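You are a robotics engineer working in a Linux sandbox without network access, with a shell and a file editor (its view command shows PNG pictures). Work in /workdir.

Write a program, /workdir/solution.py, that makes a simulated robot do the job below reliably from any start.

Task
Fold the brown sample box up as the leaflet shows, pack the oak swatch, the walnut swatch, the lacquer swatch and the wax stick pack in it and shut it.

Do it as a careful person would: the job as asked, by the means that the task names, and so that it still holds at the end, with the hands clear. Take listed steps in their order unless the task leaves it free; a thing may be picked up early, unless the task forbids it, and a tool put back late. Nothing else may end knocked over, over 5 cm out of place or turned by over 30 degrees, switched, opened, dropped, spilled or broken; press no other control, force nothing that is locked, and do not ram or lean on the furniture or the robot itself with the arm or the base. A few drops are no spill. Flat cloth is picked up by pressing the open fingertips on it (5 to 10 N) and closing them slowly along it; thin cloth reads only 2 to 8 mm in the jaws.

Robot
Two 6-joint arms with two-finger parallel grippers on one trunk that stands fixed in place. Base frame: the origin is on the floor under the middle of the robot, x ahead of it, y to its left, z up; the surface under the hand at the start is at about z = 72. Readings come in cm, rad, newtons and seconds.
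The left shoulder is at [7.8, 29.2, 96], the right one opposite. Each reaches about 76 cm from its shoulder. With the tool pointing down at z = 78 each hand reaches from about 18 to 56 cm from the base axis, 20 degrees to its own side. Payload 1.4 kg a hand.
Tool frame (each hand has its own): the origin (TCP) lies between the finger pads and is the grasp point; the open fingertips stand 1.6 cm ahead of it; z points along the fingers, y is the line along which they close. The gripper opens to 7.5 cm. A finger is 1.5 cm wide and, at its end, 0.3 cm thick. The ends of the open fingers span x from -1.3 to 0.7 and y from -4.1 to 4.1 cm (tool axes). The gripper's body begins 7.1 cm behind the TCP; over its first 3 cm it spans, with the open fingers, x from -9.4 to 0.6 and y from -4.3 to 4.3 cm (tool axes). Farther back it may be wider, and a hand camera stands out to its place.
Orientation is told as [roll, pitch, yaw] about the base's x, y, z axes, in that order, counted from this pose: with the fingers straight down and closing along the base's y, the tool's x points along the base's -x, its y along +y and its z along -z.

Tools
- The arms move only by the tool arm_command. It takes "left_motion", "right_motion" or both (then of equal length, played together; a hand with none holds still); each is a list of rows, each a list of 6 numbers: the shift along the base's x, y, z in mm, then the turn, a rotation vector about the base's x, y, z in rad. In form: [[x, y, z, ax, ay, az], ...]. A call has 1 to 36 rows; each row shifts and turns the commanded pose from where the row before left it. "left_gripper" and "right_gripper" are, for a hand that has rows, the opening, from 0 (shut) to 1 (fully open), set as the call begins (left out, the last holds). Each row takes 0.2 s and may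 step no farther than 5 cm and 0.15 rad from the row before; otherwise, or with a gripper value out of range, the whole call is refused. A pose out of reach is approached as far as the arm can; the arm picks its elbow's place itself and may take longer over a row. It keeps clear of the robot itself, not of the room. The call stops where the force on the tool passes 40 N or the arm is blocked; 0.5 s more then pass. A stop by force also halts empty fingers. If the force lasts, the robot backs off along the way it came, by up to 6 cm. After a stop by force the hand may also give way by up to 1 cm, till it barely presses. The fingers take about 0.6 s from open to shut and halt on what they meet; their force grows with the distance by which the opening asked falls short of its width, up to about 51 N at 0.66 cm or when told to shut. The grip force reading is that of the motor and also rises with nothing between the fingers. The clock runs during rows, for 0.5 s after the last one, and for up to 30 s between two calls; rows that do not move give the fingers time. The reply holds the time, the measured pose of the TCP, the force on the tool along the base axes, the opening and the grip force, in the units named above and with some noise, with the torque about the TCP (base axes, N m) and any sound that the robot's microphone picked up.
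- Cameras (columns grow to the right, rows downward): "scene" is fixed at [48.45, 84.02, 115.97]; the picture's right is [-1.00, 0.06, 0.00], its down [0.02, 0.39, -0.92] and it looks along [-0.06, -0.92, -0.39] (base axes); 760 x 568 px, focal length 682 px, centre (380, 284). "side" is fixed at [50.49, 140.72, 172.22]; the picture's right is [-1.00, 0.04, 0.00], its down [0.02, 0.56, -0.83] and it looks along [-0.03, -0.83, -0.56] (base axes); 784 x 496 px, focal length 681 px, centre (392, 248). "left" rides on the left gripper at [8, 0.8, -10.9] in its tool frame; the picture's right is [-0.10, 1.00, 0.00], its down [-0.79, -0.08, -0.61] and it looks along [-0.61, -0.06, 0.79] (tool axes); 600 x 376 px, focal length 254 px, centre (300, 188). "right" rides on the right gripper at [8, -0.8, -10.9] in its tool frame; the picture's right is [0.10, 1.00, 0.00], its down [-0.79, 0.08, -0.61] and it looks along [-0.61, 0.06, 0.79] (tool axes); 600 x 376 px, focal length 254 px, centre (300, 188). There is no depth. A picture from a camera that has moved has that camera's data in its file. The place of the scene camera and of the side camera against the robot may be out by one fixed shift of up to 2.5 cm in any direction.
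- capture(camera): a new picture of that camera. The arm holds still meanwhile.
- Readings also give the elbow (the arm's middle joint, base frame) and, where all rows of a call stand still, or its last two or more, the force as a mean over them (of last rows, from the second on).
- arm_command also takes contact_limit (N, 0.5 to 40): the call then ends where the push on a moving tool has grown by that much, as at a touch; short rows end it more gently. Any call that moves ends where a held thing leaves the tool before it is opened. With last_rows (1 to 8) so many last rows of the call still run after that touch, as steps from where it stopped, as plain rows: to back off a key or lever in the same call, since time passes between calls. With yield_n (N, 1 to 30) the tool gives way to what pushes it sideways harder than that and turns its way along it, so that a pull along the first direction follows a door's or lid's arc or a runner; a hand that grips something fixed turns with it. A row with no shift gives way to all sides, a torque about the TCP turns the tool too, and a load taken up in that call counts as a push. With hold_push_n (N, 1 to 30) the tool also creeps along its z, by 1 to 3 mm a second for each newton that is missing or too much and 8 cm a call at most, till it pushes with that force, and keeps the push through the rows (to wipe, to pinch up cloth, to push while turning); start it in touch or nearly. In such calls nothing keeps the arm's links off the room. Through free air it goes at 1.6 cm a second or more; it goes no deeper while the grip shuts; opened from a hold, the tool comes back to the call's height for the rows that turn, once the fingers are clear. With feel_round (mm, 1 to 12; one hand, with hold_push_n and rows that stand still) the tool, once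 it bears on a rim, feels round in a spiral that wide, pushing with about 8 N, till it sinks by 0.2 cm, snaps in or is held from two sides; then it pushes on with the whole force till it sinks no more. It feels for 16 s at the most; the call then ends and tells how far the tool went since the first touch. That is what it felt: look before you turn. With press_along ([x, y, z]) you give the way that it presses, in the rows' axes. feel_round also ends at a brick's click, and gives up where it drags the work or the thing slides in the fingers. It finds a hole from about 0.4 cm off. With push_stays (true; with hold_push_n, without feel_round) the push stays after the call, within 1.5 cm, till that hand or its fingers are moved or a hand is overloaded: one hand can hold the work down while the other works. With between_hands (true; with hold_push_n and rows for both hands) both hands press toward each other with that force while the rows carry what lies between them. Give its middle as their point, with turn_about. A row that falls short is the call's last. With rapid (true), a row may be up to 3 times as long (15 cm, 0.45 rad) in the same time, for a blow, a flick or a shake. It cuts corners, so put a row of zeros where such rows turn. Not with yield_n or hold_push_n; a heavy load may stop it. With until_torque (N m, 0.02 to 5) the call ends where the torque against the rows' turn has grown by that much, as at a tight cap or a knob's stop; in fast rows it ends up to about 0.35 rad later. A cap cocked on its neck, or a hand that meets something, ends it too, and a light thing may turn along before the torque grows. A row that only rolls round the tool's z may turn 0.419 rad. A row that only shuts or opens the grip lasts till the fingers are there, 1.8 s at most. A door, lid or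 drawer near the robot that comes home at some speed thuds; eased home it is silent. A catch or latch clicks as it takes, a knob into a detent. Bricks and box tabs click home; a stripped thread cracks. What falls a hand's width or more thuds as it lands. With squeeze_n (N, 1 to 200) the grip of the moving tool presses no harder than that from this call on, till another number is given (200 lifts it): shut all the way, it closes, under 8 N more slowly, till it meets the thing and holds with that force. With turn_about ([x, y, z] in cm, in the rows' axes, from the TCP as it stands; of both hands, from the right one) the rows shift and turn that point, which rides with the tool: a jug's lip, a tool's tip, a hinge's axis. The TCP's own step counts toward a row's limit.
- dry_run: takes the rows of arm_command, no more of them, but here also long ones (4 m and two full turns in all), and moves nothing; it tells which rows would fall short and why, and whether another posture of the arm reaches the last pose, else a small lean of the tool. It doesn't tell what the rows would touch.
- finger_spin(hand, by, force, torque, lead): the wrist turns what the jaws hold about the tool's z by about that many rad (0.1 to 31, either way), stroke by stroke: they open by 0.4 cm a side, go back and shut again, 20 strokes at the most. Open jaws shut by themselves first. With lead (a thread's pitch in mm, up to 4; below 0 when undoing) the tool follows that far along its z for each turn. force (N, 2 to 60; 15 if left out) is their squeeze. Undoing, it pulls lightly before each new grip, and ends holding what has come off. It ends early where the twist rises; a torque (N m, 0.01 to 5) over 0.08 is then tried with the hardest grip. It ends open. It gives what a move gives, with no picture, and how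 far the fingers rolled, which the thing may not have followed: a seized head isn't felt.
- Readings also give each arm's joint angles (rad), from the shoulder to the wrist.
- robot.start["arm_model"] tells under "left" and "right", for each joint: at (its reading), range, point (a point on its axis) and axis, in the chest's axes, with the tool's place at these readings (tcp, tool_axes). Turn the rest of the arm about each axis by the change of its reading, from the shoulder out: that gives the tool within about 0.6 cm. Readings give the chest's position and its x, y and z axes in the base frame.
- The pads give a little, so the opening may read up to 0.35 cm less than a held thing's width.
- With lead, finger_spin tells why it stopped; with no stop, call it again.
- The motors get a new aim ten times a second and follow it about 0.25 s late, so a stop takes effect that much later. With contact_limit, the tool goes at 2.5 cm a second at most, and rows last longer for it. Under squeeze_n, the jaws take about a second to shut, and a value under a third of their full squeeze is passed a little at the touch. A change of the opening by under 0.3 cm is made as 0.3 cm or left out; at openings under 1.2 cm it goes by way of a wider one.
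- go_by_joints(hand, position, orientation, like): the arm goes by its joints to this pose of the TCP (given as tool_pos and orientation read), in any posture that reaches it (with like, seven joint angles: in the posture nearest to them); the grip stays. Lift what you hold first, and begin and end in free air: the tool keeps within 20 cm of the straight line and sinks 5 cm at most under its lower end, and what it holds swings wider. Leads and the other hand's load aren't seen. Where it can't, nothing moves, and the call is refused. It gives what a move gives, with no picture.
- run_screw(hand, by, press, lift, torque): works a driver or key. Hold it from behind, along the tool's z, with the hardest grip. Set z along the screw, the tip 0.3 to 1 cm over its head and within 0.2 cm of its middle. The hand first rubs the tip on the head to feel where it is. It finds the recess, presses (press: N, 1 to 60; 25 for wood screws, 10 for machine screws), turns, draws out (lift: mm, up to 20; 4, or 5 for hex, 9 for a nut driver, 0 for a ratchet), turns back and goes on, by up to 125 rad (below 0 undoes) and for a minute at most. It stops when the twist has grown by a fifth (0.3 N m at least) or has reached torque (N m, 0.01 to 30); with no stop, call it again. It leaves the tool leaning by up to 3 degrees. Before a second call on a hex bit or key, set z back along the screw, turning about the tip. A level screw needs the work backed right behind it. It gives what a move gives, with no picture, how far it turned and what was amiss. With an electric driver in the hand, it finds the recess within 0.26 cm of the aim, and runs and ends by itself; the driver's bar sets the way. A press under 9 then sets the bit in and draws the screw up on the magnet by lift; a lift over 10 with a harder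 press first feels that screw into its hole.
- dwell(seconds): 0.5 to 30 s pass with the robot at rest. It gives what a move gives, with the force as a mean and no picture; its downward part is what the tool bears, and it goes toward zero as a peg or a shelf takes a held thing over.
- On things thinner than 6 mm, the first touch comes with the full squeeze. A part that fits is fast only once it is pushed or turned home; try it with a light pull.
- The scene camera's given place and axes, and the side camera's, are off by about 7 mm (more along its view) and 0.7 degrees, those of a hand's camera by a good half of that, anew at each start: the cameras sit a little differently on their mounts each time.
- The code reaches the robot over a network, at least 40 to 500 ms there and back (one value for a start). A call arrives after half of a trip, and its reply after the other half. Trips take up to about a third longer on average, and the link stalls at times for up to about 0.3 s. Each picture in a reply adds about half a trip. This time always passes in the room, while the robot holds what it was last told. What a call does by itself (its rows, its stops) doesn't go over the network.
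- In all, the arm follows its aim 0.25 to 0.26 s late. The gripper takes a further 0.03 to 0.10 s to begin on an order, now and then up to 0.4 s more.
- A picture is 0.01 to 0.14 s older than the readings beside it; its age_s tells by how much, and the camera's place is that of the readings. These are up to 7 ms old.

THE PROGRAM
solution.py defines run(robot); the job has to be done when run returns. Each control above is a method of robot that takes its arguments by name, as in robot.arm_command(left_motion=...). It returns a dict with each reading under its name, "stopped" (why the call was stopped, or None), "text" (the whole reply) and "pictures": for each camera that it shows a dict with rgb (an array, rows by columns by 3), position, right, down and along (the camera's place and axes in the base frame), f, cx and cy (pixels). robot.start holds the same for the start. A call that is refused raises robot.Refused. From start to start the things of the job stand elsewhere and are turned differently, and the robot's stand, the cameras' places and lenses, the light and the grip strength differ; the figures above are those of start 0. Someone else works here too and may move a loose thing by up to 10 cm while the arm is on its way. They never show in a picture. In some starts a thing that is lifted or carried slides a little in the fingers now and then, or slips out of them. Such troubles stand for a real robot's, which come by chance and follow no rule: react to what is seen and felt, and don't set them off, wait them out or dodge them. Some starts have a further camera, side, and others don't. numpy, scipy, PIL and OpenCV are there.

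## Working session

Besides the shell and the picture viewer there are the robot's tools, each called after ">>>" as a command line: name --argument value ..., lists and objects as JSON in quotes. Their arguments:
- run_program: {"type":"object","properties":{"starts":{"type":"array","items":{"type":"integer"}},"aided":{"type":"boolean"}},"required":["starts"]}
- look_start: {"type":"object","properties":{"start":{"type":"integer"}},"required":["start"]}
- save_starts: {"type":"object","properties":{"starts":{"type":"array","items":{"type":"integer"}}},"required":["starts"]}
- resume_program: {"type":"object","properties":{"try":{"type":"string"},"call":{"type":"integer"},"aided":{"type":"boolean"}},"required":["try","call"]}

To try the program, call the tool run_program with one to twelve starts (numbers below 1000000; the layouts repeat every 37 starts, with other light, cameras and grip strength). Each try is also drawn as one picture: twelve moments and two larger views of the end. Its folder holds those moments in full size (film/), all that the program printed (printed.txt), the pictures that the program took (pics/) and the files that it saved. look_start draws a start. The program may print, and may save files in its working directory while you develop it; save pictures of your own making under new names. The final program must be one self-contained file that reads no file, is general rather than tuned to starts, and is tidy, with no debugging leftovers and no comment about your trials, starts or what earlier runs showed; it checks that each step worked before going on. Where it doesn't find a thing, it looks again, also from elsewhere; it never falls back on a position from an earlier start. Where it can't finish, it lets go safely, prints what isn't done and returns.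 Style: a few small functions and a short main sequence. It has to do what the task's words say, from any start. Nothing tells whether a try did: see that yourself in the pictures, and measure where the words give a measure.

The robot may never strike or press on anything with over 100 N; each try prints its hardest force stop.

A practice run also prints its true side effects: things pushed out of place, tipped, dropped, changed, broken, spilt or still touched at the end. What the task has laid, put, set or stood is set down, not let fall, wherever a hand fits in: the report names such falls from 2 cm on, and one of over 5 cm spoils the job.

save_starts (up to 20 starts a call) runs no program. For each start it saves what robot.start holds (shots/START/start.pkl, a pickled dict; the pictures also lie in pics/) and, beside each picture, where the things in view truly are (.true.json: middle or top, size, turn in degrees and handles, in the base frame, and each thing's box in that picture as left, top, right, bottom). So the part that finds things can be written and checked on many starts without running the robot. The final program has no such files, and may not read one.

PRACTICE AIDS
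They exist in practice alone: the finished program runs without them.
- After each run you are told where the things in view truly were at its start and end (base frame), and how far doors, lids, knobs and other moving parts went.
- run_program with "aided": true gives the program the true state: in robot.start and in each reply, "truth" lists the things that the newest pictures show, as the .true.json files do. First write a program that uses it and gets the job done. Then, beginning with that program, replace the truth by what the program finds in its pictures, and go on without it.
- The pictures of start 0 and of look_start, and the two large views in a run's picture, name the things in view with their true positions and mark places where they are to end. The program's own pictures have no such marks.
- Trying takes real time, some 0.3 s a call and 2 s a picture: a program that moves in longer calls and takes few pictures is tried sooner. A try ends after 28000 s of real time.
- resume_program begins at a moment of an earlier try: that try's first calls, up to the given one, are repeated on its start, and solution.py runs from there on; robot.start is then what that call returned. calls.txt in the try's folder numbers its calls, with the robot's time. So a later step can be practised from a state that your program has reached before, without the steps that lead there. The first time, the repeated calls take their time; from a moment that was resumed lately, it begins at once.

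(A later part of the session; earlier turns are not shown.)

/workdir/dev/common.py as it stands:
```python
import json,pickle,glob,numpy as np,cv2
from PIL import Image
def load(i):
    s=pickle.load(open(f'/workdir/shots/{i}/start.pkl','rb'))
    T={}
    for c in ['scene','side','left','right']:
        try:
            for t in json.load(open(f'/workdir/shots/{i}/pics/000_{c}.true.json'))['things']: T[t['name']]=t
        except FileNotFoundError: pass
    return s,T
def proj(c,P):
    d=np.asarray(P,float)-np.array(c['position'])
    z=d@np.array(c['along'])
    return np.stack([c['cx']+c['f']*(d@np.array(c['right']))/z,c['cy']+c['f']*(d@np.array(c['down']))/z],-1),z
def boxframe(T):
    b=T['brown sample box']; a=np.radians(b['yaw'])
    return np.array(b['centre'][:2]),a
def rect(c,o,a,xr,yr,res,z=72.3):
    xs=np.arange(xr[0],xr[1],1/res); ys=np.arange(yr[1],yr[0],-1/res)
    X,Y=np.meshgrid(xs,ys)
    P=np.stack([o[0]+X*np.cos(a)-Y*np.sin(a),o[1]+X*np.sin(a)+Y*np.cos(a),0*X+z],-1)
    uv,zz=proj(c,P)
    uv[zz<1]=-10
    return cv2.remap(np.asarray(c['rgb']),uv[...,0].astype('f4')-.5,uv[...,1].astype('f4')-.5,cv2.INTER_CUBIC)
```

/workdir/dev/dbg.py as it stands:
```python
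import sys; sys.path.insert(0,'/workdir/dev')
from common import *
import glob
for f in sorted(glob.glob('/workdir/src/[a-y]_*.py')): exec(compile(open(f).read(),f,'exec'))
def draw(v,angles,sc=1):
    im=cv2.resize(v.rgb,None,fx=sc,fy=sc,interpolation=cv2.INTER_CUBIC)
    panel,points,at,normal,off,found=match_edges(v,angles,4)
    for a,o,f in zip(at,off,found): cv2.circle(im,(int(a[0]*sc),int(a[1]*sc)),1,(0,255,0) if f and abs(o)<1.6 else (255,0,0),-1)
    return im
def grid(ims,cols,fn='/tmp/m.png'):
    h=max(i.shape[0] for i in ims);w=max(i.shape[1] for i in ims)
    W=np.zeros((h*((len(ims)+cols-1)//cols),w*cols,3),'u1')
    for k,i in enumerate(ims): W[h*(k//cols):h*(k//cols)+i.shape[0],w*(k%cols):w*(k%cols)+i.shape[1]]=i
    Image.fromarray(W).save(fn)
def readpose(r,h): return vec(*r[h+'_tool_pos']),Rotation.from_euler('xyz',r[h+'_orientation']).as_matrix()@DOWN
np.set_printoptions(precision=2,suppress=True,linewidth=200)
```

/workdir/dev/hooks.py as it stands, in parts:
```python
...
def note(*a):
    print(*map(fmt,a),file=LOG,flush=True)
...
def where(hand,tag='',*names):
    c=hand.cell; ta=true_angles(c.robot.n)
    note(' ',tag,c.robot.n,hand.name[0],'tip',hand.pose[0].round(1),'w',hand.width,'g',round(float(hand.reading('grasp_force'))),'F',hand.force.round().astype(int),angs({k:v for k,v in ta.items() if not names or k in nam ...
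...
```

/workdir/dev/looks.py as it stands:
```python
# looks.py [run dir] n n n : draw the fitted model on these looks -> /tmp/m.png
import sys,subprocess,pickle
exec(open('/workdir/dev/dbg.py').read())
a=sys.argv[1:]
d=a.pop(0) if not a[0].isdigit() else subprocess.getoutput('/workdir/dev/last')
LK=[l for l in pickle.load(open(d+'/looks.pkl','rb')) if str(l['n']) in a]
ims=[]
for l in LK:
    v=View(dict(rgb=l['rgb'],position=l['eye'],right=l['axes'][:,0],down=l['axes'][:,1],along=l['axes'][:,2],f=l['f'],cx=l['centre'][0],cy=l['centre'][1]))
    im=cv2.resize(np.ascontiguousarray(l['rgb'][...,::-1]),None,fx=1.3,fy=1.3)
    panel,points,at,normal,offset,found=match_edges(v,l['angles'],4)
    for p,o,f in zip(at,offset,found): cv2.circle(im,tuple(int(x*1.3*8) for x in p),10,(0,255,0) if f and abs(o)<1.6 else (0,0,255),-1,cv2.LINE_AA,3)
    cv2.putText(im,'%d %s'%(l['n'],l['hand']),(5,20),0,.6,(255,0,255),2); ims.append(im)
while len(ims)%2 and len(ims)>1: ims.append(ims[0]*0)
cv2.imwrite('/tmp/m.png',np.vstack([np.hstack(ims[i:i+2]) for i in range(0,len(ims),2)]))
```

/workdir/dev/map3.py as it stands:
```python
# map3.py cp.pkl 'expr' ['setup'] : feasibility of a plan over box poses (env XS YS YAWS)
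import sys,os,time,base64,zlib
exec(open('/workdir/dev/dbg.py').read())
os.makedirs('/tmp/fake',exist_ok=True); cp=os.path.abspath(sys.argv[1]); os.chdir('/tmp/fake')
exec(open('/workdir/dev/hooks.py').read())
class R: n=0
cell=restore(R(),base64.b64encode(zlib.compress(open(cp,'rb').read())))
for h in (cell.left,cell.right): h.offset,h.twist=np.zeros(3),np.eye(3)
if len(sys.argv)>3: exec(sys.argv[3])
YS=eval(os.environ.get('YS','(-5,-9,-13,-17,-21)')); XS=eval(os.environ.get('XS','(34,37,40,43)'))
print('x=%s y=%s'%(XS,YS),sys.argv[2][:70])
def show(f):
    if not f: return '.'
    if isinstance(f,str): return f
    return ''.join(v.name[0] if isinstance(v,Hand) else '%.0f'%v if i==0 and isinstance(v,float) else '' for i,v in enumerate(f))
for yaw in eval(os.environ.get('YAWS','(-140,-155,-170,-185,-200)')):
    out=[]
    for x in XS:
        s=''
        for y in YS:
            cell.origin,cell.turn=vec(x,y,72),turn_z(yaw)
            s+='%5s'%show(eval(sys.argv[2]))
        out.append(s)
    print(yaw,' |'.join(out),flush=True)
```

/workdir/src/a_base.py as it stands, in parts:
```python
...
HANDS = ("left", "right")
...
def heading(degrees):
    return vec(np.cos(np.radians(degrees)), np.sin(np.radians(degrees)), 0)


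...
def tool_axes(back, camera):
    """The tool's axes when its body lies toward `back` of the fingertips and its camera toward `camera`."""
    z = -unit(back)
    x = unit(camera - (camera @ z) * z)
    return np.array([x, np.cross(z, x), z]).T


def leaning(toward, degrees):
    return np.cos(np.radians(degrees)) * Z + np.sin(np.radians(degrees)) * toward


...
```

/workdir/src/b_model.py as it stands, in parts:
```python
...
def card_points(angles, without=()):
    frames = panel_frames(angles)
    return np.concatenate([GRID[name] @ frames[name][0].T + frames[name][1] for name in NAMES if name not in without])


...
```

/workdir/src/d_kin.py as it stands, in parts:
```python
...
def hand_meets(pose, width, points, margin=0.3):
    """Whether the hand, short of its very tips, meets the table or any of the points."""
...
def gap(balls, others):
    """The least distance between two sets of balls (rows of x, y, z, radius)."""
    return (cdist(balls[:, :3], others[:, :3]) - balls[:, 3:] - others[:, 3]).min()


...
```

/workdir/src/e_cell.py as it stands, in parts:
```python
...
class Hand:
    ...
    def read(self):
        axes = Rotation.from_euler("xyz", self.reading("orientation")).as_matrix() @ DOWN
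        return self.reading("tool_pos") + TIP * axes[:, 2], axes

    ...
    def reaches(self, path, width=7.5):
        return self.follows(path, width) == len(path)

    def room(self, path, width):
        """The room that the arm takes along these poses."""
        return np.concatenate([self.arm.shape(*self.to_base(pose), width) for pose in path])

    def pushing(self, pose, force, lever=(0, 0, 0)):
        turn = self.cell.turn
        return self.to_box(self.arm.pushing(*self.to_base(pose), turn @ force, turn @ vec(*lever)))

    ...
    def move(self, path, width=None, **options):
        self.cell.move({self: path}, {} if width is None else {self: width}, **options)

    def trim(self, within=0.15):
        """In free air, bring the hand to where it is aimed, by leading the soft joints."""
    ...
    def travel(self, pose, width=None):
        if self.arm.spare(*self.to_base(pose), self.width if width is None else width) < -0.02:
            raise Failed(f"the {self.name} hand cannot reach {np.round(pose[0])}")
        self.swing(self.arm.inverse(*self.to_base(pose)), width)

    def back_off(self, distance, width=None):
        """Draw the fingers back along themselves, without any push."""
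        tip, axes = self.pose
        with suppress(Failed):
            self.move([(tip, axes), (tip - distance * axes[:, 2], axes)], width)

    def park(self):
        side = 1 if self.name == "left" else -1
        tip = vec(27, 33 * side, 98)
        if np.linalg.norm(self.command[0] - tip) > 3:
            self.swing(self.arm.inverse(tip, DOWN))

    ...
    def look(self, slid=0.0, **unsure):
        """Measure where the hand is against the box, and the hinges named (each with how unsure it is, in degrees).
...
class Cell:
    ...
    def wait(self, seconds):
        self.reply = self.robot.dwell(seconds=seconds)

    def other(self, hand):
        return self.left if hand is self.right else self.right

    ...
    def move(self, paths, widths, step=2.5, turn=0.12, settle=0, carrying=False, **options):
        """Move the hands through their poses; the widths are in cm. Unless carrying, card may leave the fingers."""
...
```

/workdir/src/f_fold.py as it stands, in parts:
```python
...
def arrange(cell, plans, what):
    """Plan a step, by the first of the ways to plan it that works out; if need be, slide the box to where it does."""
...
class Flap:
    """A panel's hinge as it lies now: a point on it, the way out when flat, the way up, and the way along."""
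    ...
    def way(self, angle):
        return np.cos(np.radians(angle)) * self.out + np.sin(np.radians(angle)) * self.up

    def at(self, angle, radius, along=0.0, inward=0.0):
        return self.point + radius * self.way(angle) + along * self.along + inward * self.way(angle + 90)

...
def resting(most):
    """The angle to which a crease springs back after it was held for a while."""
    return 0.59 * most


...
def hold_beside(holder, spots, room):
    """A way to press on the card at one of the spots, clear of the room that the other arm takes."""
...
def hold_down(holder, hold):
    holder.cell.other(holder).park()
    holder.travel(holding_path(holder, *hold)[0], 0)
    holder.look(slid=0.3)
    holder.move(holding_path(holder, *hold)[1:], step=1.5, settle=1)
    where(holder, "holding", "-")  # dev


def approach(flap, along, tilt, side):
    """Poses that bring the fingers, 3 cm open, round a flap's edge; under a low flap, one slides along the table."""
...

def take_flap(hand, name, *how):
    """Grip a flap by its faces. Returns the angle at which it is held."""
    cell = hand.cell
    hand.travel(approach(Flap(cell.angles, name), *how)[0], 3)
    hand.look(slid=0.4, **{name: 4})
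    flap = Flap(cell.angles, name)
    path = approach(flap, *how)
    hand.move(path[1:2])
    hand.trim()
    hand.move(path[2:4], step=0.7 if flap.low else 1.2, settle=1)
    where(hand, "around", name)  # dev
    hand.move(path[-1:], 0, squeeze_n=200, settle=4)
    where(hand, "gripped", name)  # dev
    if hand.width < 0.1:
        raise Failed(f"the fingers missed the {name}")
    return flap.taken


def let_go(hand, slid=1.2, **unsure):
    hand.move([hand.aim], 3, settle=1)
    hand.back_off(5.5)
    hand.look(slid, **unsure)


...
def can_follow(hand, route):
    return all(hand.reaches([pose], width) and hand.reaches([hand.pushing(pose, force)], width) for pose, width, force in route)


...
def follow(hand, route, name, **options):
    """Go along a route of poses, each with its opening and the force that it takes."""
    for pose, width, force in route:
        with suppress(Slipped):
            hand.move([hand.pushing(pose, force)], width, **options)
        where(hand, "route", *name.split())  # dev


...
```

>>> resume_program --try "051_start17" --call 538 --aided true

```text
start 17: the program ran to its end; ended at 1637 s after 231 calls; force stops 1, the hardest at 68 N; side effects: none; picture: runs/052_start17/film.png
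truly, at the start (base frame, cm): brown sample box middle [38.3, -12.4, 72.1], turned -134.0 degrees; oak swatch middle [55.4, 20.8, 72.9], turned 96.0 degrees; brown sample box inside top [38.4, -12.6, 72.3], turned -134.0 degrees; walnut swatch middle [44.4, 15.7, 72.9], turned 167.0 degrees; lacquer swatch middle [75.2, 20.5, 72.9], turned 99.0 degrees; wax stick pack middle [66.4, 8.3, 72.9], turned 107.0 degrees; brown sample box front wall middle [31.1, -5.4, 72.1], turned to -0.0 degrees (shut 90.0, open 0.0); brown sample box wall top middle [29.2, -3.6, 72.1], turned to -0.0 degrees (shut 90.0, open 0.0); brown sample box right front ear middle [23.3, -13.2, 72.1], turned to -0.0 degrees (shut 90.0, open 0.0); brown sample box right side middle [30.6, -20.3, 72.1], turned to 0.0 degrees (shut 90.0, open 0.0); brown sample box inner wall middle [27.3, -1.7, 72.1], turned to 0.0 degrees (shut 90.0, open 0.0); brown sample box left front ear middle [38.6, 2.6, 72.1], turned to -0.0 degrees (shut 90.0, open 0.0); brown sample box left side middle [46.0, -4.5, 72.1], turned to 0.0 degrees (shut 90.0, open 0.0); brown sample box back wall middle [45.5, -19.4, 72.1], turned to -0.0 degrees (shut 90.0, open 0.0); brown sample box right back ear middle [37.8, -27.3, 72.1], turned to 0.0 degrees (shut 90.0, open 0.0); brown sample box left back ear middle [53.1, -11.5, 72.1], turned to 0.0 degrees (shut 90.0, open 0.0)
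truly, at the end (base frame, cm): brown sample box middle [40.9, -12.5, 72.2], turned -173.0 degrees; oak swatch middle [55.4, 20.8, 72.9], turned 96.0 degrees; brown sample box inside top [41.0, -12.7, 72.3], turned -173.0 degrees; walnut swatch middle [44.4, 15.7, 72.9], turned 167.0 degrees; lacquer swatch middle [75.2, 20.5, 72.9], turned 99.0 degrees; wax stick pack middle [66.4, 8.3, 72.9], turned 107.0 degrees; brown sample box right lid wing middle [35.2, -33.2, 73.9], turned to 92.7 degrees (shut 90.0, open 0.0); brown sample box lid flap middle [44.0, -38.6, 74.0], turned to 103.5 degrees (shut 90.0, open 0.0); brown sample box lid middle [43.2, -31.9, 72.1], turned to 0.0 degrees (shut 90.0, open 0.0); brown sample box right back ear middle [35.9, -20.7, 74.4], turned to 86.3 degrees (shut 90.0, open 0.0); brown sample box back wall middle [42.1, -22.5, 72.2], turned to -0.0 degrees (shut 90.0, open 0.0); brown sample box left lid wing middle [51.3, -31.3, 73.9], turned to 93.3 degrees (shut 90.0, open 0.0); brown sample box left back ear middle [47.9, -19.4, 74.5], turned to 82.5 degrees (shut 90.0, open 0.0); brown sample box right side middle [32.4, -13.5, 74.5], turned to 91.6 degrees (shut 90.0, open 0.0); brown sample box left side middle [49.6, -11.5, 74.5], turned to 88.9 degrees (shut 90.0, open 0.0); brown sample box wall top middle [40.1, -5.2, 76.9], turned to 79.5 degrees (shut 90.0, open 0.0)
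truly, parts that move: brown sample box front wall turns from 90 (shut) to 0 (open) degrees: -0 at the start, -0 to 89.5 on the way, 89.5 at the end; brown sample box wall top turns from 90 (shut) to 0 (open) degrees: -0 at the start, -0 to 80.1 on the way, 79.5 at the end; brown sample box right front ear turns from 90 (shut) to 0 (open) degrees: -0 at the start, -0 to 89.6 on the way, 89.6 at the end; brown sample box right side turns from 90 (shut) to 0 (open) degrees: 0 at the start, 0 to 91.7 on the way, 91.6 at the end; brown sample box inner wall turns from 90 (shut) to 0 (open) degrees: 0 at the start, 0 to 99.5 on the way, 99.5 at the end; brown sample box left front ear turns from 90 (shut) to 0 (open) degrees: -0 at the start, -0 to 89.6 on the way, 89.6 at the end; brown sample box left side turns from 90 (shut) to 0 (open) degrees: 0 at the start, 0 to 89 on the way, 88.9 at the end; brown sample box back wall turns from 90 (shut) to 0 (open) degrees: -0 at the start, -0.7 to 1.4 on the way, -0 at the end
```

```bash
cd /workdir; dev/log 150
```

```text
--- pinch wingL right 1.5 1
look 540 r [99,120] off [0.6,1.3,-0.2] [2.6,0.4,-0.9] boxerr [-0.2,0.9] -2.6 wingL 21/20
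  shut 547 r tip [-9.1,20.6,-0.2] w 5.83 g 17 F [1,0,25] wingL=20 boxerr [-0.4,0.9] -2.6
  rolled 548 r tip [-7.2,20.2,1.4] w 3.15 g 18 F [-1,0,15] wingL=61 boxerr [0.5,0.6] -4.6
  held 549 r tip [-7.2,20.2,1.4] w 3.12 g 18 F [-1,1,14] wingL=61 boxerr [0.5,0.6] -4.6
look 552 r [111,145] off [0.8,1.3,-0.2] [2.5,0.2,-0.8] boxerr [-0.5,0.8] -2.7 wingL 30/34
--- roll wingL 143.38 right 1.5 -15 1
look 554 r [114,121] off [0.7,1.2,0.0] [0.9,-0.7,-0.9] boxerr [-0.6,0.9] -3.0 wingL 31/34
  around 560 r tip [-9.3,21.0,1.2] w 3.1 g 0 F [-1,0,0] wingL=34 boxerr [-0.6,0.9] -3.0
  gripped 561 r tip [-9.6,21.2,1.9] w 0.21 g 53 F [1,1,4] wingL=59 boxerr [-1.3,0.8] -4.0
TXT 562 right hand out of reach, approached as far as the arm can: row 25 (row 25: the arm would meet the robot's body; short by 0.2 cm and 0.052 rad)
look 565 r [50,65] off [0.7,1.2,0.2] [0.7,0.5,-0.9] boxerr [-0.1,1.7] -4.1 wingL 71/70
--- arrange wingL (34, -13) -190
--- steer sideR right 11 -3 0 1
look 567 r [23,88] off [1.0,0.8,-0.5] [-1.5,2.5,-3.0] boxerr [1.0,-3.3] -2.8 sideR 92/92
  around 573 r tip [8.5,-3.1,3.2] w 3.01 g 0 F [0,-1,0] sideR=92 boxerr [1.0,-3.3] -2.8
  gripped 574 r tip [8.3,-3.0,3.1] w 0.23 g 53 F [1,0,2] sideR=92 boxerr [0.6,-3.5] -0.8
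  steered 575 r tip [7.6,-3.1,3.7] w 0.23 g 53 F [1,1,3] sideR=92 boxerr [0.2,-3.9] -1.7 tilt 2
look 578 r [30,101] off [0.9,0.7,-0.6] [-2.1,2.8,-3.1] boxerr [1.1,-1.8] -3.1
--- steer sideR right 11 3 0 1
look 580 r [96,173] off [0.8,0.1,-0.9] [-2.7,0.8,-3.5] boxerr [1.2,-0.7] -3.6 sideR 93/92
  around 585 r tip [8.5,2.8,3.4] w 3.03 g 0 F [1,0,1] sideR=92 boxerr [1.2,-0.7] -3.6
  gripped 586 r tip [8.4,2.9,3.3] w 0.23 g 53 F [0,0,3] sideR=92 boxerr [0.9,-1.0] -0.6
  steered 587 r tip [7.1,2.1,3.5] w 0.24 g 53 F [0,-2,2] sideR=92 boxerr [-0.4,-2.3] 1.5 tilt 2
look 590 r [87,164] off [0.6,0.1,-0.9] [-3.0,-0.0,-3.8] boxerr [1.2,-1.2] -3.0
--- steer sideR right 11 3 0 1
look 592 r [90,181] off [0.7,-0.1,-0.9] [-2.1,0.4,-3.7] boxerr [1.1,-0.8] -2.9 sideR 96/92
  around 596 r tip [8.6,3.1,3.4] w 3.04 g 0 F [1,0,1] sideR=92 boxerr [1.1,-0.8] -2.9
  gripped 597 r tip [8.6,3.2,3.4] w 0.23 g 53 F [0,2,1] sideR=92 boxerr [1.0,-1.1] -0.9
  steered 598 r tip [6.9,2.2,3.4] w 0.23 g 52 F [-1,-1,3] sideR=92 boxerr [-0.7,-2.3] 1.1 tilt 1
look 601 r [79,146] off [0.5,-0.1,-0.8] [-3.1,0.4,-3.9] boxerr [1.1,-1.5] -2.8
--- steer sideR right 11 3 0 1
look 603 r [88,180] off [0.6,-0.4,-0.9] [-1.9,0.6,-3.9] boxerr [1.0,-1.1] -2.7 sideR 96/92
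  around 609 r tip [8.4,2.9,3.5] w 3.03 g 0 F [-1,-1,1] sideR=92 boxerr [1.0,-1.1] -2.7
  gripped 610 r tip [8.4,3.0,3.3] w 0.23 g 53 F [1,0,2] sideR=92 boxerr [0.7,-1.4] -0.7
  steered 611 r tip [6.8,2.0,3.4] w 0.23 g 52 F [-2,0,1] sideR=92 boxerr [-0.9,-2.6] 1.1 tilt 1
look 614 r [84,158] off [0.4,-0.4,-0.9] [-2.8,0.1,-4.1] boxerr [1.1,-1.6] -2.5
--- press wingL right 161.02 1.5 1
look 616 r [134,157] off [0.7,-0.8,-0.2] [2.9,0.7,-3.0] boxerr [1.2,-0.7] -0.6 wingL 67/70
  route 620 r tip [-7.0,21.0,0.5] w 7.48 g 0 F [1,-1,1] wingL=70 boxerr [1.2,-0.7] -0.6
  route 621 r tip [-6.6,20.9,0.1] w 7.46 g 0 F [-1,0,10] wingL=70 boxerr [1.2,-0.7] -0.6
  route 622 r tip [-5.3,20.6,1.1] w 6.3 g 0 F [-3,0,22] wingL=86 boxerr [1.1,-0.8] -0.6
  route 623 r tip [-4.9,20.6,1.1] w 5.73 g 0 F [0,0,25] wingL=96 boxerr [1.1,-0.8] -0.6
  route 624 r tip [-4.6,20.7,1.1] w 5.17 g 0 F [2,-2,28] wingL=106 boxerr [1.1,-0.8] -0.6
  route 625 r tip [-4.3,20.7,1.0] w 4.63 g 0 F [2,-2,25] wingL=114 boxerr [1.1,-0.8] -0.6
  route 626 r tip [-4.0,20.8,0.8] w 4.0 g 0 F [2,-3,25] wingL=128 boxerr [1.1,-0.8] -0.6
  route 627 r tip [-4.0,20.7,0.8] w 3.48 g 0 F [1,0,22] wingL=142 boxerr [1.1,-0.8] -0.6
  route 628 r tip [-4.0,20.7,0.6] w 3.04 g 0 F [0,-1,22] wingL=157 boxerr [1.1,-0.8] -0.6
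  held 629 r tip [-3.9,20.8,0.5] w 3.04 g 0 F [0,0,23] wingL=156 boxerr [1.1,-0.8] -0.6
  route 630 r tip [-4.7,20.8,1.3] w 4.04 g 0 F [2,-1,14] wingL=128 boxerr [1.1,-0.8] -0.6
  route 631 r tip [-5.2,20.8,1.5] w 5.21 g 0 F [2,-2,12] wingL=106 boxerr [1.1,-0.8] -0.6
  route 632 r tip [-5.8,20.8,1.5] w 6.27 g 0 F [-1,-1,10] wingL=94 boxerr [1.1,-0.8] -0.6
look 634 r [77,130] off [0.7,-0.8,-0.3] [2.2,0.8,-3.0] boxerr [1.3,-0.8] -0.0 wingL 82/94
DONE wingL
--- pinch tuck right 0 1
look 636 r [99,127] off [0.9,-0.7,-0.2] [2.8,-0.2,-3.2] boxerr [0.8,-1.0] -0.4 tuck -3/1
  shut 643 r tip [-0.1,28.2,-0.3] w 5.91 g 20 F [0,0,25]  boxerr [0.8,-0.4] -0.4
  rolled 644 r tip [-0.6,26.6,1.7] w 4.09 g 7 F [-1,4,27] tuck=50 boxerr [0.8,-0.9] -0.4
  held 645 r tip [-0.6,26.8,1.6] w 3.49 g 20 F [0,4,28] tuck=43 boxerr [0.7,-1.4] -0.4
look 648 r [101,131] off [0.9,-0.7,0.0] [2.1,-0.2,-3.2] boxerr [0.5,-1.2] -0.3 tuck 28/25
--- roll tuck 150.95 right -5 30 1
look 650 r [106,127] off [0.9,-0.7,0.6] [4.2,-0.7,-2.8] boxerr [0.8,-1.1] 0.4 tuck 24/25
  around 655 r tip [-5.2,28.3,1.3] w 3.1 g 0 F [0,0,-1] tuck=25 boxerr [0.8,-1.1] 0.4
  gripped 656 r tip [-5.6,28.2,1.9] w 0.21 g 53 F [1,0,6] tuck=49 boxerr [1.5,-1.1] 2.4
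  rolled 657 r tip [-6.2,24.3,2.7] w 0.21 g 53 F [-3,-1,7] tuck=152 boxerr [0.1,0.2] 0.4
  held 658 r tip [-6.2,24.3,2.7] w 0.21 g 53 F [-2,-1,7] tuck=152 boxerr [0.1,0.2] 0.4
look 662 r [38,109] off [0.9,-0.6,-0.9] [2.1,1.5,-3.1] boxerr [-2.3,-1.6] -4.0 tuck 100/91
--- press tuck right 176.27 0 1
look 664 r [54,75] off [0.5,-0.9,-0.5] [3.2,1.0,-1.6] boxerr [-0.4,-1.0] -1.4 tuck 91/91
  route 668 r tip [-0.5,25.0,1.1] w 7.46 g 0 F [0,0,0] tuck=91 boxerr [-0.4,-1.0] -1.4
  route 669 r tip [-0.3,24.7,0.5] w 7.42 g 0 F [-1,2,13] tuck=91 boxerr [-0.4,-1.0] -1.4
  route 670 r tip [-0.4,23.4,1.0] w 5.43 g 0 F [2,5,20] tuck=108 boxerr [-0.4,-0.8] -1.4
  route 671 r tip [-0.4,23.1,1.0] w 4.84 g 0 F [2,4,23] tuck=120 boxerr [-0.4,-0.8] -1.4
  route 672 r tip [-0.4,22.9,0.9] w 4.37 g 0 F [2,3,23] tuck=130 boxerr [-0.4,-0.8] -1.4
  route 673 r tip [-0.5,22.6,0.8] w 3.79 g 0 F [0,2,22] tuck=142 boxerr [-0.4,-0.8] -1.4
  route 674 r tip [-0.4,22.5,0.6] w 3.34 g 0 F [-1,1,21] tuck=152 boxerr [-0.4,-0.8] -1.4
  route 675 r tip [-0.4,22.5,0.3] w 2.86 g 0 F [1,2,20] tuck=164 boxerr [-0.4,-0.8] -1.4
  route 676 r tip [-0.4,22.6,0.0] w 2.58 g 1 F [-1,-2,19] tuck=172 boxerr [-0.4,-0.8] -1.4
  held 677 r tip [-0.4,22.6,0.0] w 2.59 g 1 F [0,0,18] tuck=172 boxerr [-0.4,-0.8] -1.4
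  route 678 r tip [-0.5,22.1,0.6] w 3.39 g 0 F [2,0,10] tuck=160 boxerr [-0.3,-0.7] -1.4
  route 679 r tip [-0.5,22.4,1.0] w 4.37 g 0 F [0,0,12] tuck=143 boxerr [-0.3,-0.7] -1.4
  route 680 r tip [-0.4,23.0,1.2] w 5.44 g 0 F [-1,-1,11] tuck=123 boxerr [-0.3,-0.7] -1.4
look 682 r [114,184] off [0.4,-0.9,-0.5] [2.8,-0.1,-1.6] boxerr [-0.1,-1.0] -1.5 tuck 108/104
DONE tuck
--- arrange wingR (37, -13) -170
--- steer sideR right 11 3 0 1
look 684 r [88,144] off [0.0,-0.9,-0.7] [-1.6,1.0,-2.2] boxerr [0.5,-0.8] -2.6 sideR 92/92
  around 689 r tip [8.3,2.9,3.5] w 3.01 g 0 F [1,-1,0] sideR=92 boxerr [0.5,-0.8] -2.6
  gripped 690 r tip [8.3,2.9,3.4] w 0.23 g 53 F [1,1,1] sideR=92 boxerr [0.1,-0.8] -2.6
  steered 691 r tip [7.4,3.0,3.4] w 0.24 g 53 F [1,1,2] sideR=92 boxerr [-1.1,-0.9] -3.1
look 694 r [99,156] off [0.0,-0.9,-0.5] [2.4,3.4,-2.0] boxerr [-0.1,-0.2] -0.4
--- steer sideR right 11 3 0 -1
look 696 r [80,121] off [0.2,-0.9,-0.2] [1.2,2.8,-2.5] boxerr [-0.4,-0.0] -1.4 sideR 92/92
  around 701 r tip [8.5,2.9,3.3] w 3.04 g 0 F [0,0,1] sideR=92 boxerr [-0.4,-0.0] -1.4
  gripped 702 r tip [8.6,2.9,3.2] w 0.2 g 53 F [0,0,0] sideR=91 boxerr [-0.2,-0.1] -1.4 tilt 3
  steered 703 r tip [8.0,2.7,3.2] w 0.2 g 53 F [-1,-1,0] sideR=92 boxerr [-0.7,-0.5] -2.0
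look 706 r [87,121] off [0.2,-0.9,-0.2] [1.0,3.2,-2.6] boxerr [-0.8,-0.1] -2.5
--- pinch wingR right 1.5 -1
look 708 r [91,94] off [0.3,-0.7,-0.1] [3.0,-0.2,-1.8] boxerr [-0.7,-0.7] -1.2 wingR -2/1
  shut 713 r tip [10.3,20.9,-0.4] w 5.56 g 19 F [-1,1,23]  boxerr [-0.4,-0.6] -1.2
  rolled 714 r tip [8.9,21.1,1.2] w 3.46 g 17 F [5,-4,27] wingR=44 boxerr [-2.7,0.1] -5.2
  held 715 r tip [8.9,21.1,1.2] w 3.38 g 17 F [4,-3,25] wingR=44 boxerr [-2.7,0.1] -5.2
look 718 r [81,86] off [0.2,-0.7,-0.1] [2.9,-0.3,-1.6] boxerr [-0.8,-0.6] -1.8 wingR 15/17
--- pinch wingR right 1.5 1
look 720 r [119,196] off [-0.0,-0.8,-0.3] [3.2,1.4,-1.9] boxerr [-0.5,-0.5] -2.3 wingR 20/17
  shut 725 r tip [9.5,20.4,-0.5] w 6.27 g 17 F [-1,1,23] wingR=17 boxerr [-0.4,-0.5] -2.3
  rolled 726 r tip [8.0,20.6,0.7] w 3.24 g 13 F [1,2,22] wingR=68 boxerr [-1.0,-0.9] 0.7
  held 727 r tip [8.0,20.6,1.0] w 2.66 g 18 F [1,2,25] wingR=73 boxerr [-1.0,-0.9] 0.7
look 730 r [136,223] off [-0.1,-0.8,-0.2] [2.3,1.3,-2.0] boxerr [-0.5,-0.4] -1.8 wingR 35/39
--- roll wingR 135.62 right 1.5 -15 1
look 732 r [158,231] off [-0.1,-0.9,-0.4] [3.4,2.1,-1.5] boxerr [-0.2,-0.4] -0.7 wingR 36/39
STOP 733 stopped in row 2 (right hand): the force on the tool passed its limit at 68 N (the readings are from after the stop); the commanded pose is now the measured one
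look 736 r [114,174] off [-0.1,-0.9,-0.9] [3.1,1.3,-1.5] boxerr [-0.7,-0.7] -1.5 wingR 41/39
--- roll wingR 135.62 right 4 -15 1
look 738 r [152,218] off [-0.0,-0.9,-0.5] [3.7,1.3,-1.1] boxerr [-0.4,-0.7] -0.8 wingR 36/39
  around 741 r tip [10.4,23.4,1.0] w 3.08 g 0 F [7,-6,14] wingR=39 boxerr [-0.4,-0.7] -0.8
  gripped 742 r tip [8.0,23.7,1.9] w 0.21 g 53 F [1,-1,7] wingR=55 boxerr [-1.3,-0.6] 1.2
  rolled 743 r tip [6.1,23.1,1.3] w 0.21 g 53 F [2,1,3] wingR=132 boxerr [-2.7,-0.3] -5.8
  held 744 r tip [6.1,23.1,1.3] w 0.21 g 54 F [0,-1,2] wingR=133 boxerr [-2.7,-0.3] -5.8
look 748 r [163,251] off [-0.0,-1.0,-0.9] [2.8,-0.1,-1.1] boxerr [-0.5,-0.2] -2.2 wingR 73/79
--- press wingR right 161.02 1.5 1
look 750 r [115,209] off [-0.0,-0.8,-0.6] [3.0,0.2,-1.2] boxerr [-0.7,-0.5] -2.4 wingR 77/79
  route 755 r tip [6.4,21.1,0.9] w 7.5 g 0 F [0,1,1] wingR=79 boxerr [-0.7,-0.5] -2.4
  route 756 r tip [6.6,20.6,0.1] w 7.48 g 0 F [3,0,10] wingR=79 boxerr [-0.7,-0.5] -2.4
  route 757 r tip [5.7,20.5,0.6] w 5.91 g 0 F [4,1,19] wingR=98 boxerr [-0.6,-0.5] -2.4
  route 758 r tip [5.4,20.4,0.6] w 5.43 g 0 F [3,0,18] wingR=106 boxerr [-0.6,-0.5] -2.4
  route 759 r tip [5.2,20.5,0.5] w 4.95 g 0 F [3,0,17] wingR=113 boxerr [-0.6,-0.5] -2.4
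  route 760 r tip [5.0,20.5,0.4] w 4.39 g 0 F [2,0,17] wingR=122 boxerr [-0.6,-0.5] -2.4
  route 761 r tip [4.8,20.4,0.3] w 3.94 g 0 F [0,2,18] wingR=131 boxerr [-0.6,-0.5] -2.4
  route 762 r tip [4.6,20.5,0.2] w 3.4 g 0 F [1,1,19] wingR=143 boxerr [-0.6,-0.5] -2.4
  route 763 r tip [4.5,20.5,-0.0] w 2.95 g 0 F [-2,1,17] wingR=155 boxerr [-0.6,-0.5] -2.4
  held 764 r tip [4.6,20.5,-0.0] w 2.95 g 0 F [0,0,17] wingR=155 boxerr [-0.6,-0.5] -2.4
  route 765 r tip [5.0,20.6,0.5] w 3.96 g 0 F [3,0,6] wingR=130 boxerr [-0.6,-0.5] -2.4
  route 766 r tip [5.4,20.6,0.8] w 5.03 g 0 F [1,0,7] wingR=111 boxerr [-0.6,-0.5] -2.4
  route 767 r tip [5.9,20.6,0.8] w 5.98 g 0 F [0,-1,7] wingR=95 boxerr [-0.6,-0.5] -2.4
look 769 r [132,232] off [-0.0,-0.8,-0.8] [1.7,-1.3,-1.2] boxerr [-0.6,-0.5] -2.6 wingR 88/93
DONE wingR
CHECKPOINT flaps call 769
Traceback (most recent call last):
  File "solution.py", line 1233, in run
    try: job(robot)
  File "solution.py", line 1244, in job
    raise_lid(cell)
  File "solution.py", line 1136, in raise_lid
    hand, name, how, hold = arrange(cell, [partial(plan_raise, cell)], "lid")
  File "solution.py", line 719, in arrange
    raise Failed(f"the hands cannot reach the {what}")
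<run_path>.Failed: the hands cannot reach the lid

END wingL=93 tuck=104 sideL=89 wingR=93 sideR=92 inner=179 front=90 top=80 fearR=90 fearL=90
```

```bash
cd /workdir
python3 - <<'E'
import pickle,numpy as np
H=pickle.load(open('runs/052_start17/hist.pkl','rb'))
for n,name,kw,r in H:
    if n in (731,733,734):
        print(n,name,{k:(np.round(v,2).tolist() if 'motion' in k and len(v)<5 else len(v) if 'motion' in k else v) for k,v in kw.items()})
        print({k:v for k,v in r.items() if k.startswith('right') or k=='t'})
E
ls runs/052_start17/ runs/052_start17/film | head -40; python3 dev/looks.py 732 736
```

```text
731 arm_command {'right_motion': 9, 'right_gripper': 0.4}
{'t': 1531.5, 'right_tool_pos': [32.6, -33.29, 77.31], 'right_orientation': [-0.485, 0.223, 1.665], 'right_contact_force': [2.1, -0.2, -1.1], 'right_wrist_torque': [0.0, -0.02, 0.04], 'right_gripper_width': 3.08, 'right_grasp_force': 0.0, 'right_joint angles': [0.19, 0.25, 0.0, 2.869, -0.454, 1.813, -1.59], 'right_elbow': [14.31, -28.39, 121.6], "right joints allow a turn about the tool's z of": [4.014, -0.349]}
733 arm_command {'right_motion': [[-0.92, 1.72, -15.99, -0.01, -0.01, -0.01], [-0.92, 1.72, -15.99, -0.01, -0.01, -0.01]]}
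{'t': 1532.9, 'right_tool_pos': [32.19, -33.1, 74.92], 'right_orientation': [-0.488, 0.251, 1.644], 'right_contact_force': [0.1, 1.4, 1.0], 'right_wrist_torque': [0.01, 0.01, -0.02], 'right_gripper_width': 3.08, 'right_grasp_force': 0.0, 'right_joint angles': [0.232, 0.445, 0.0, 2.873, -0.641, 1.866, -1.546], 'right_elbow': [19.0, -26.88, 119.8], "right joints allow a turn about the tool's z of": [3.84, -0.349]}
734 arm_command {'right_motion': [[-0.0, -0.0, 0.0, 0.0, -0.0, 0.0], [0.0, 0.0, 0.0, 0.0, 0.0, 0.0]], 'right_gripper': 0.4}
{'t': 1533.9, 'right_tool_pos': [32.2, -33.07, 74.92], 'right_orientation': [-0.49, 0.25, 1.644], 'right_contact_force': [-1.2, 0.2, 0.3], 'right_mean force': [-0.27, 0.05, 0.17], 'right_wrist_torque': [-0.02, 0.02, 0.02], 'right_gripper_width': 3.08, 'right_grasp_force': 0.1, 'right_joint angles': [0.232, 0.445, 0.0, 2.873, -0.641, 1.866, -1.545], 'right_elbow': [19.0, -26.88, 119.8], "right joints allow a turn about the tool's z of": [3.84, -0.349]}
runs/052_start17/:
calls.txt
cp_flaps.pkl
cps.pkl
film
film.png
hist.pkl
log.txt
looks.pkl
pics
printed.txt
solution.py

runs/052_start17/film:
00_1015s.png
01_1069s.png
02_1140s.png
03_1140s.png
04_1203s.png
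05_1267s.png
06_1357s.png
07_1430s.png
08_1525s.png
09_1525s.png
10_1632s.png
11_1637s.png
```

View /workdir/runs/052_start17/film.png

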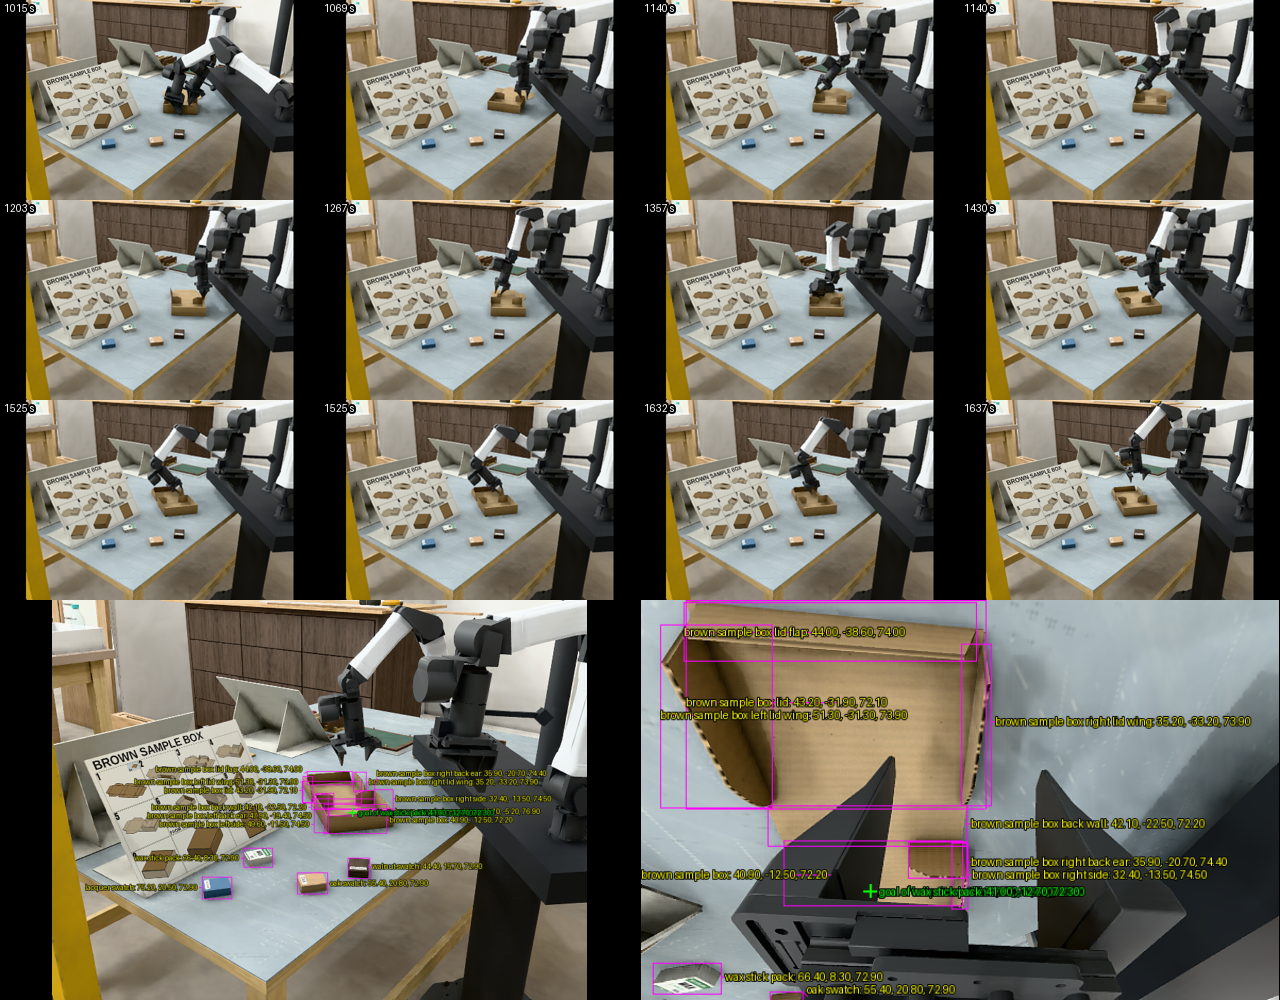

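```bash
cd /workdir; python3 - <<'E'
import pickle,numpy as np,glob
exec(open('/workdir/dev/dbg.py').read())
S,T=load(17); print(np.array(S['arm_model']['right']['range']))
rows=[]
for d in sorted(glob.glob('runs/0[3-5]*/hist.pkl')):
    for n,name,kw,r in pickle.load(open(d,'rb')):
        if 'right_joint angles' in r:
            for h in HANDS:
                q=r[h+'_joint angles']
                if q[3]>2.72: rows.append((q[3],d[5:8],n,h,q,r[h+'_contact_force'],(r['stopped'] or '')[:40]))
            if r['stopped'] and 'passed its limit' in r['stopped']: print(d[5:8],n,r['stopped'][:90],r['right_joint angles'],r['left_joint angles'])
for r in sorted(rows,key=lambda r:-r[0])[:14]: print(r)
E
```

```text
[[-2.58  3.02]
 [-1.54  2.06]
 [ 0.    0.  ]
 [ 0.03  3.05]
 [-1.54  1.54]
 [ 0.03  3.11]
 [-2.06  2.06]]
052 733 stopped in row 2 (right hand): the force on the tool passed its limit at 68 N (the reading [0.232, 0.445, 0.0, 2.873, -0.641, 1.866, -1.546] [-0.12, -0.065, 0.0, 1.831, 1.375, 1.573, -0.122]
(3.004, '052', 564, 'right', [0.545, 0.482, 0.0, 3.004, -0.866, 2.316, -0.927], [0.3, 0.0, -2.2], '')
(2.929, '052', 735, 'right', [0.309, 0.009, 0.0, 2.929, -0.248, 1.888, -1.473], [0.0, -0.7, -0.8], '')
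(2.899, '052', 562, 'right', [0.304, 0.815, 0.0, 2.899, -1.248, 2.236, -1.194], [-1.1, 1.2, 4.7], '')
(2.897, '052', 563, 'right', [0.307, 0.827, 0.0, 2.897, -1.281, 2.239, -1.196], [-0.4, -1.3, 3.8], '')
(2.889, '052', 740, 'right', [0.077, 0.469, 0.0, 2.889, -0.756, 1.834, -1.688], [0.2, 0.5, -0.6], '')
(2.883, '052', 737, 'right', [0.052, 0.166, 0.0, 2.883, -0.452, 1.806, -1.719], [-1.0, 1.0, 1.0], '')
(2.882, '052', 739, 'right', [0.075, 0.475, 0.0, 2.882, -0.756, 1.834, -1.688], [-1.2, 0.3, -1.3], '')
(2.873, '052', 733, 'right', [0.232, 0.445, 0.0, 2.873, -0.641, 1.866, -1.546], [0.1, 1.4, 1.0], 'stopped in row 2 (right hand): the force')
(2.873, '052', 734, 'right', [0.232, 0.445, 0.0, 2.873, -0.641, 1.866, -1.545], [-1.2, 0.2, 0.3], '')
(2.869, '052', 731, 'right', [0.19, 0.25, 0.0, 2.869, -0.454, 1.813, -1.59], [2.1, -0.2, -1.1], '')
(2.855, '052', 742, 'right', [0.087, 0.564, 0.0, 2.855, -0.913, 1.861, -1.693], [-1.2, 1.3, 6.7], '')
(2.85, '052', 548, 'right', [0.003, 0.483, 0.0, 2.85, -0.831, 1.665, -1.424], [0.7, -0.5, 14.9], '')
(2.85, '052', 549, 'right', [0.003, 0.483, 0.0, 2.85, -0.831, 1.665, -1.424], [1.3, -0.8, 14.2], '')
(2.85, '052', 741, 'right', [0.096, 0.494, 0.0, 2.85, -0.698, 1.868, -1.679], [-8.2, 5.2, 13.7], '')
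```

```bash
cd /workdir; dev/cp 052 769; cat > src/g_lid.py <<'E'
# ---- The lid ----

RAISING = ((0, 0), (12, 3), (28, 6), (44, 8), (60, 9), (76, 10))


def raising_route(angles, name, along, tilt, side, last_tilt):
    """A wing, held lightly by its faces so that it can pivot there, draws the lid and the back wall up."""
    flap = Flap(angles, name)
    route = [(approach(flap, along, tilt, side)[0], 3, np.zeros(3))]
    for back, lid in RAISING:
        tip = Flap({**angles, "back": back, "lid": lid}, name).at(flap.now, 0.55 * flap.length, along)
        axes = flap.axes(flap.now, tilt + (last_tilt - tilt) * back / RAISING[-1][0], side)
        route.append(((tip, axes), 0, 1.5 * Flap(angles, "back").way(back + 90) * (back > 0)))
    return route


def plan_raise(cell):
    for (tilt, last_tilt), name, hand, along, side in product(
            ((15, -35), (0, -35), (-15, -42), (30, -35), (-30, -50)), ("wingR", "wingL"), (cell.right, cell.left), (1.5, -0.5), (1, -1)):
        route = raising_route(cell.angles, name, along, tilt, side, last_tilt)
        if can_follow(hand, route) and not any(hand_meets(pose, 3, card_points({**cell.angles, "back": back, "lid": lid}, [name]))
                                               for (pose, _, _), (back, lid) in zip(route[1:], RAISING)):
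            hold = hold_beside(cell.other(hand), [(0, -1), (-4, -1), (4, -1)], hand.room([pose for pose, _, _ in route], 3))
            if hold:
                return hand, name, (along, tilt, side, last_tilt), hold


def raise_lid(cell):
    hand, name, how, hold = arrange(cell, [partial(plan_raise, cell)], "lid")
    note("--- raise", hand.name, name, *how, *hold)  # dev
    hold_down(cell.other(hand), hold)
    take_flap(hand, name, *how[:3], squeeze=16)
    route = raising_route(cell.angles, name, *how)
    follow(hand, route[2:], "back lid " + name, step=1.2, turn=0.07)
    cell.wait(30)
    where(hand, "held", "back", "lid", name)  # dev
    hand.move([route[-2][0], route[-3][0]], step=1.2, turn=0.07, settle=1)
    cell.angles.update(back=resting(RAISING[-1][0]), lid=2)
    let_go(hand, 0.3, back=10, lid=10)
    hand.park()
    cell.other(hand).back_off(7)
E
python3 - <<'E'
s=open('/workdir/src/f_fold.py').read()
s=s.replace("def take_flap(hand, name, *how):","def take_flap(hand, name, *how, squeeze=200):").replace("hand.move(path[-1:], 0, squeeze_n=200, settle=4)","hand.move(path[-1:], 0, squeeze_n=squeeze, settle=5)")
open('/workdir/src/f_fold.py','w').write(s)
E
export XS='(34,37,40)' YS='(-9,-13,-17)' YAWS='(-150,-165,-180,-195)'
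time python3 dev/map3.py cp.pkl "(lambda p: p and p[0].name[0]+p[1][-1]+str(p[2][1]))(plan_raise(cell))"
```

```text
/workdir/runs/052_start17
x=(34, 37, 40) y=(-9, -13, -17) (lambda p: p and p[0].name[0]+p[1][-1]+str(p[2][1]))(plan_raise(cell))
-150  rL15  rL0  rL0 | rL15  rL0  rL0 | rL15  rL0  rL0
-165  rL15 rL15 rL15 | rL15 rL15 rL15 | rL15 rL15 rL15
-180  rL15 rL15 rL15 | rL15 rL15 rL15 |    . rL15 rL15
-195  rL15 rL15 rL15 |    . rL15 rL15 |    .    . rL15
real	0m12.161s
user	0m10.033s
sys	0m1.419s
```

```bash
cd /workdir; cat >> src/g_lid.py <<'E'


def shutting_route(angles, along, lean, toward, turn):
    """The closed fingers go behind the lid and lay it over: first as far as the other hand may stay, then home."""
    axes, route = tool_axes(leaning(heading(toward), lean), heading(turn)), []
    first = [(angles["back"] + (88 - angles["back"]) * share, angles["lid"] + (10 - angles["lid"]) * share) for share in np.linspace(0, 1, 5)]
    for back, lid in first + [(89, lid) for lid in (20, 30, 40, 50, 60, 68, 75, 81, 86, 90)]:
        flap = Flap({**angles, "back": back}, "lid")
        face, corner = flap.at(lid, 11.5, along, -0.3), flap.at(lid, flap.length, along, -0.2)
        tip = corner - 3 * axes[:, 2] * -1 if back + lid < 90 else face
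        route.append(((tip + 0.6 * Y, axes), 0, 2 * flap.way(lid + 90)))
    tip = route[0][0][0] + 2 * Y
    return [((tip + 7 * Z, axes), 0, np.zeros(3)), ((tip, axes), 0, np.zeros(3))] + route


def plan_shut(cell):
    swept = np.concatenate([card_points({**cell.angles, "back": 90, "lid": lid}, ("sideR", "sideL")) for lid in (20, 42)])
    for (lean, toward), turn, along, hand in product(((0, 0), (15, 0), (15, 180), (15, 90), (30, 0), (30, 180)), (-90, 180, 0, -135, -45), (0, 3, -3), (cell.right, cell.left)):
        route = shutting_route(cell.angles, along, lean, toward, turn)
        if can_follow(hand, route + [(route[-1][0], 0, -20 * Z)]):
            room, holder = hand.room([pose for pose, _, _ in route[:10]], 0), cell.other(hand)
            for tilt, name, side in product((-52, -42), ("sideR", "sideL"), (-1, 1)):
                path = approach(Flap(cell.angles, name), -3.5, tilt, side)
                if holder.reaches(path + [holder.pushing(path[-1], -10 * Z)], 3) and not hand_meets(path[-1], 0.3, swept) and gap(holder.room(path, 3), room) > 3:
                    return hand, (along, lean, toward, turn), name, (-3.5, tilt, side)


def shut_lid(cell):
    hand, how, name, grip = arrange(cell, [partial(plan_shut, cell)], "lid")
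    note("--- shut", hand.name, *how, name, *grip)  # dev
    holder = cell.other(hand)
    hand.park()
    take_flap(holder, name, *grip)
    holder.move([holder.pushing(holder.aim, -10 * Z)], step=1.5, settle=1)
    hand.travel(*shutting_route(cell.angles, *how)[0][:2])
    hand.look(0.3, back=6, lid=6)
    route = shutting_route(cell.angles, *how)
    hand.move([route[1][0]])
    hand.trim(0.3)
    follow(hand, route[2:10], "back lid", step=1.2)
    holder.move([holder.pose], step=1.5)
    holder.move([holder.aim], 2.2, settle=1)
    holder.back_off(9)
    holder.park()
    follow(hand, route[10:], "back lid tuck wingR wingL", step=0.8)
    follow(hand, [(route[-1][0], 0, -force * Z) for force in (5, 10, 15, 22)], "back lid tuck wingR wingL", step=1, settle=2)
    cell.angles.update(back=90, lid=90)
    hand.move([route[-1][0], (route[-1][0][0] + 8 * Z, route[-1][0][1])], step=1)
    hand.look(1, lid=10, back=4)
E
sed -i 's/corner - 3 \* axes\[:, 2\] \* -1/corner + 3 * axes[:, 2]/' src/g_lid.py
export XS='(34,37,40)' YS='(-9,-13,-17)' YAWS='(-150,-165,-180,-195)'
time python3 dev/map3.py cp.pkl "(lambda p: p and ' '+p[0].name[0]+p[2][-1]+str(p[1])+str(p[3][1:]))(plan_shut(cell))" "cell.angles.update(back=45,lid=2)"
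```

```text
x=(34, 37, 40) y=(-9, -13, -17) (lambda p: p and ' '+p[0].name[0]+p[2][-1]+str(p[1])+str(p[3][1:]))(pl
-150     .    .    . |    .    .    . |    .    .    .
-165     .    .    . |    .    .    . |    .    .    .
-180     .    .    . |    .    .    . |    .    .    .
-195     .    .    . |    .    .    . |    .    .    .
real	1m10.950s
user	1m8.426s
sys	0m0.121s
```

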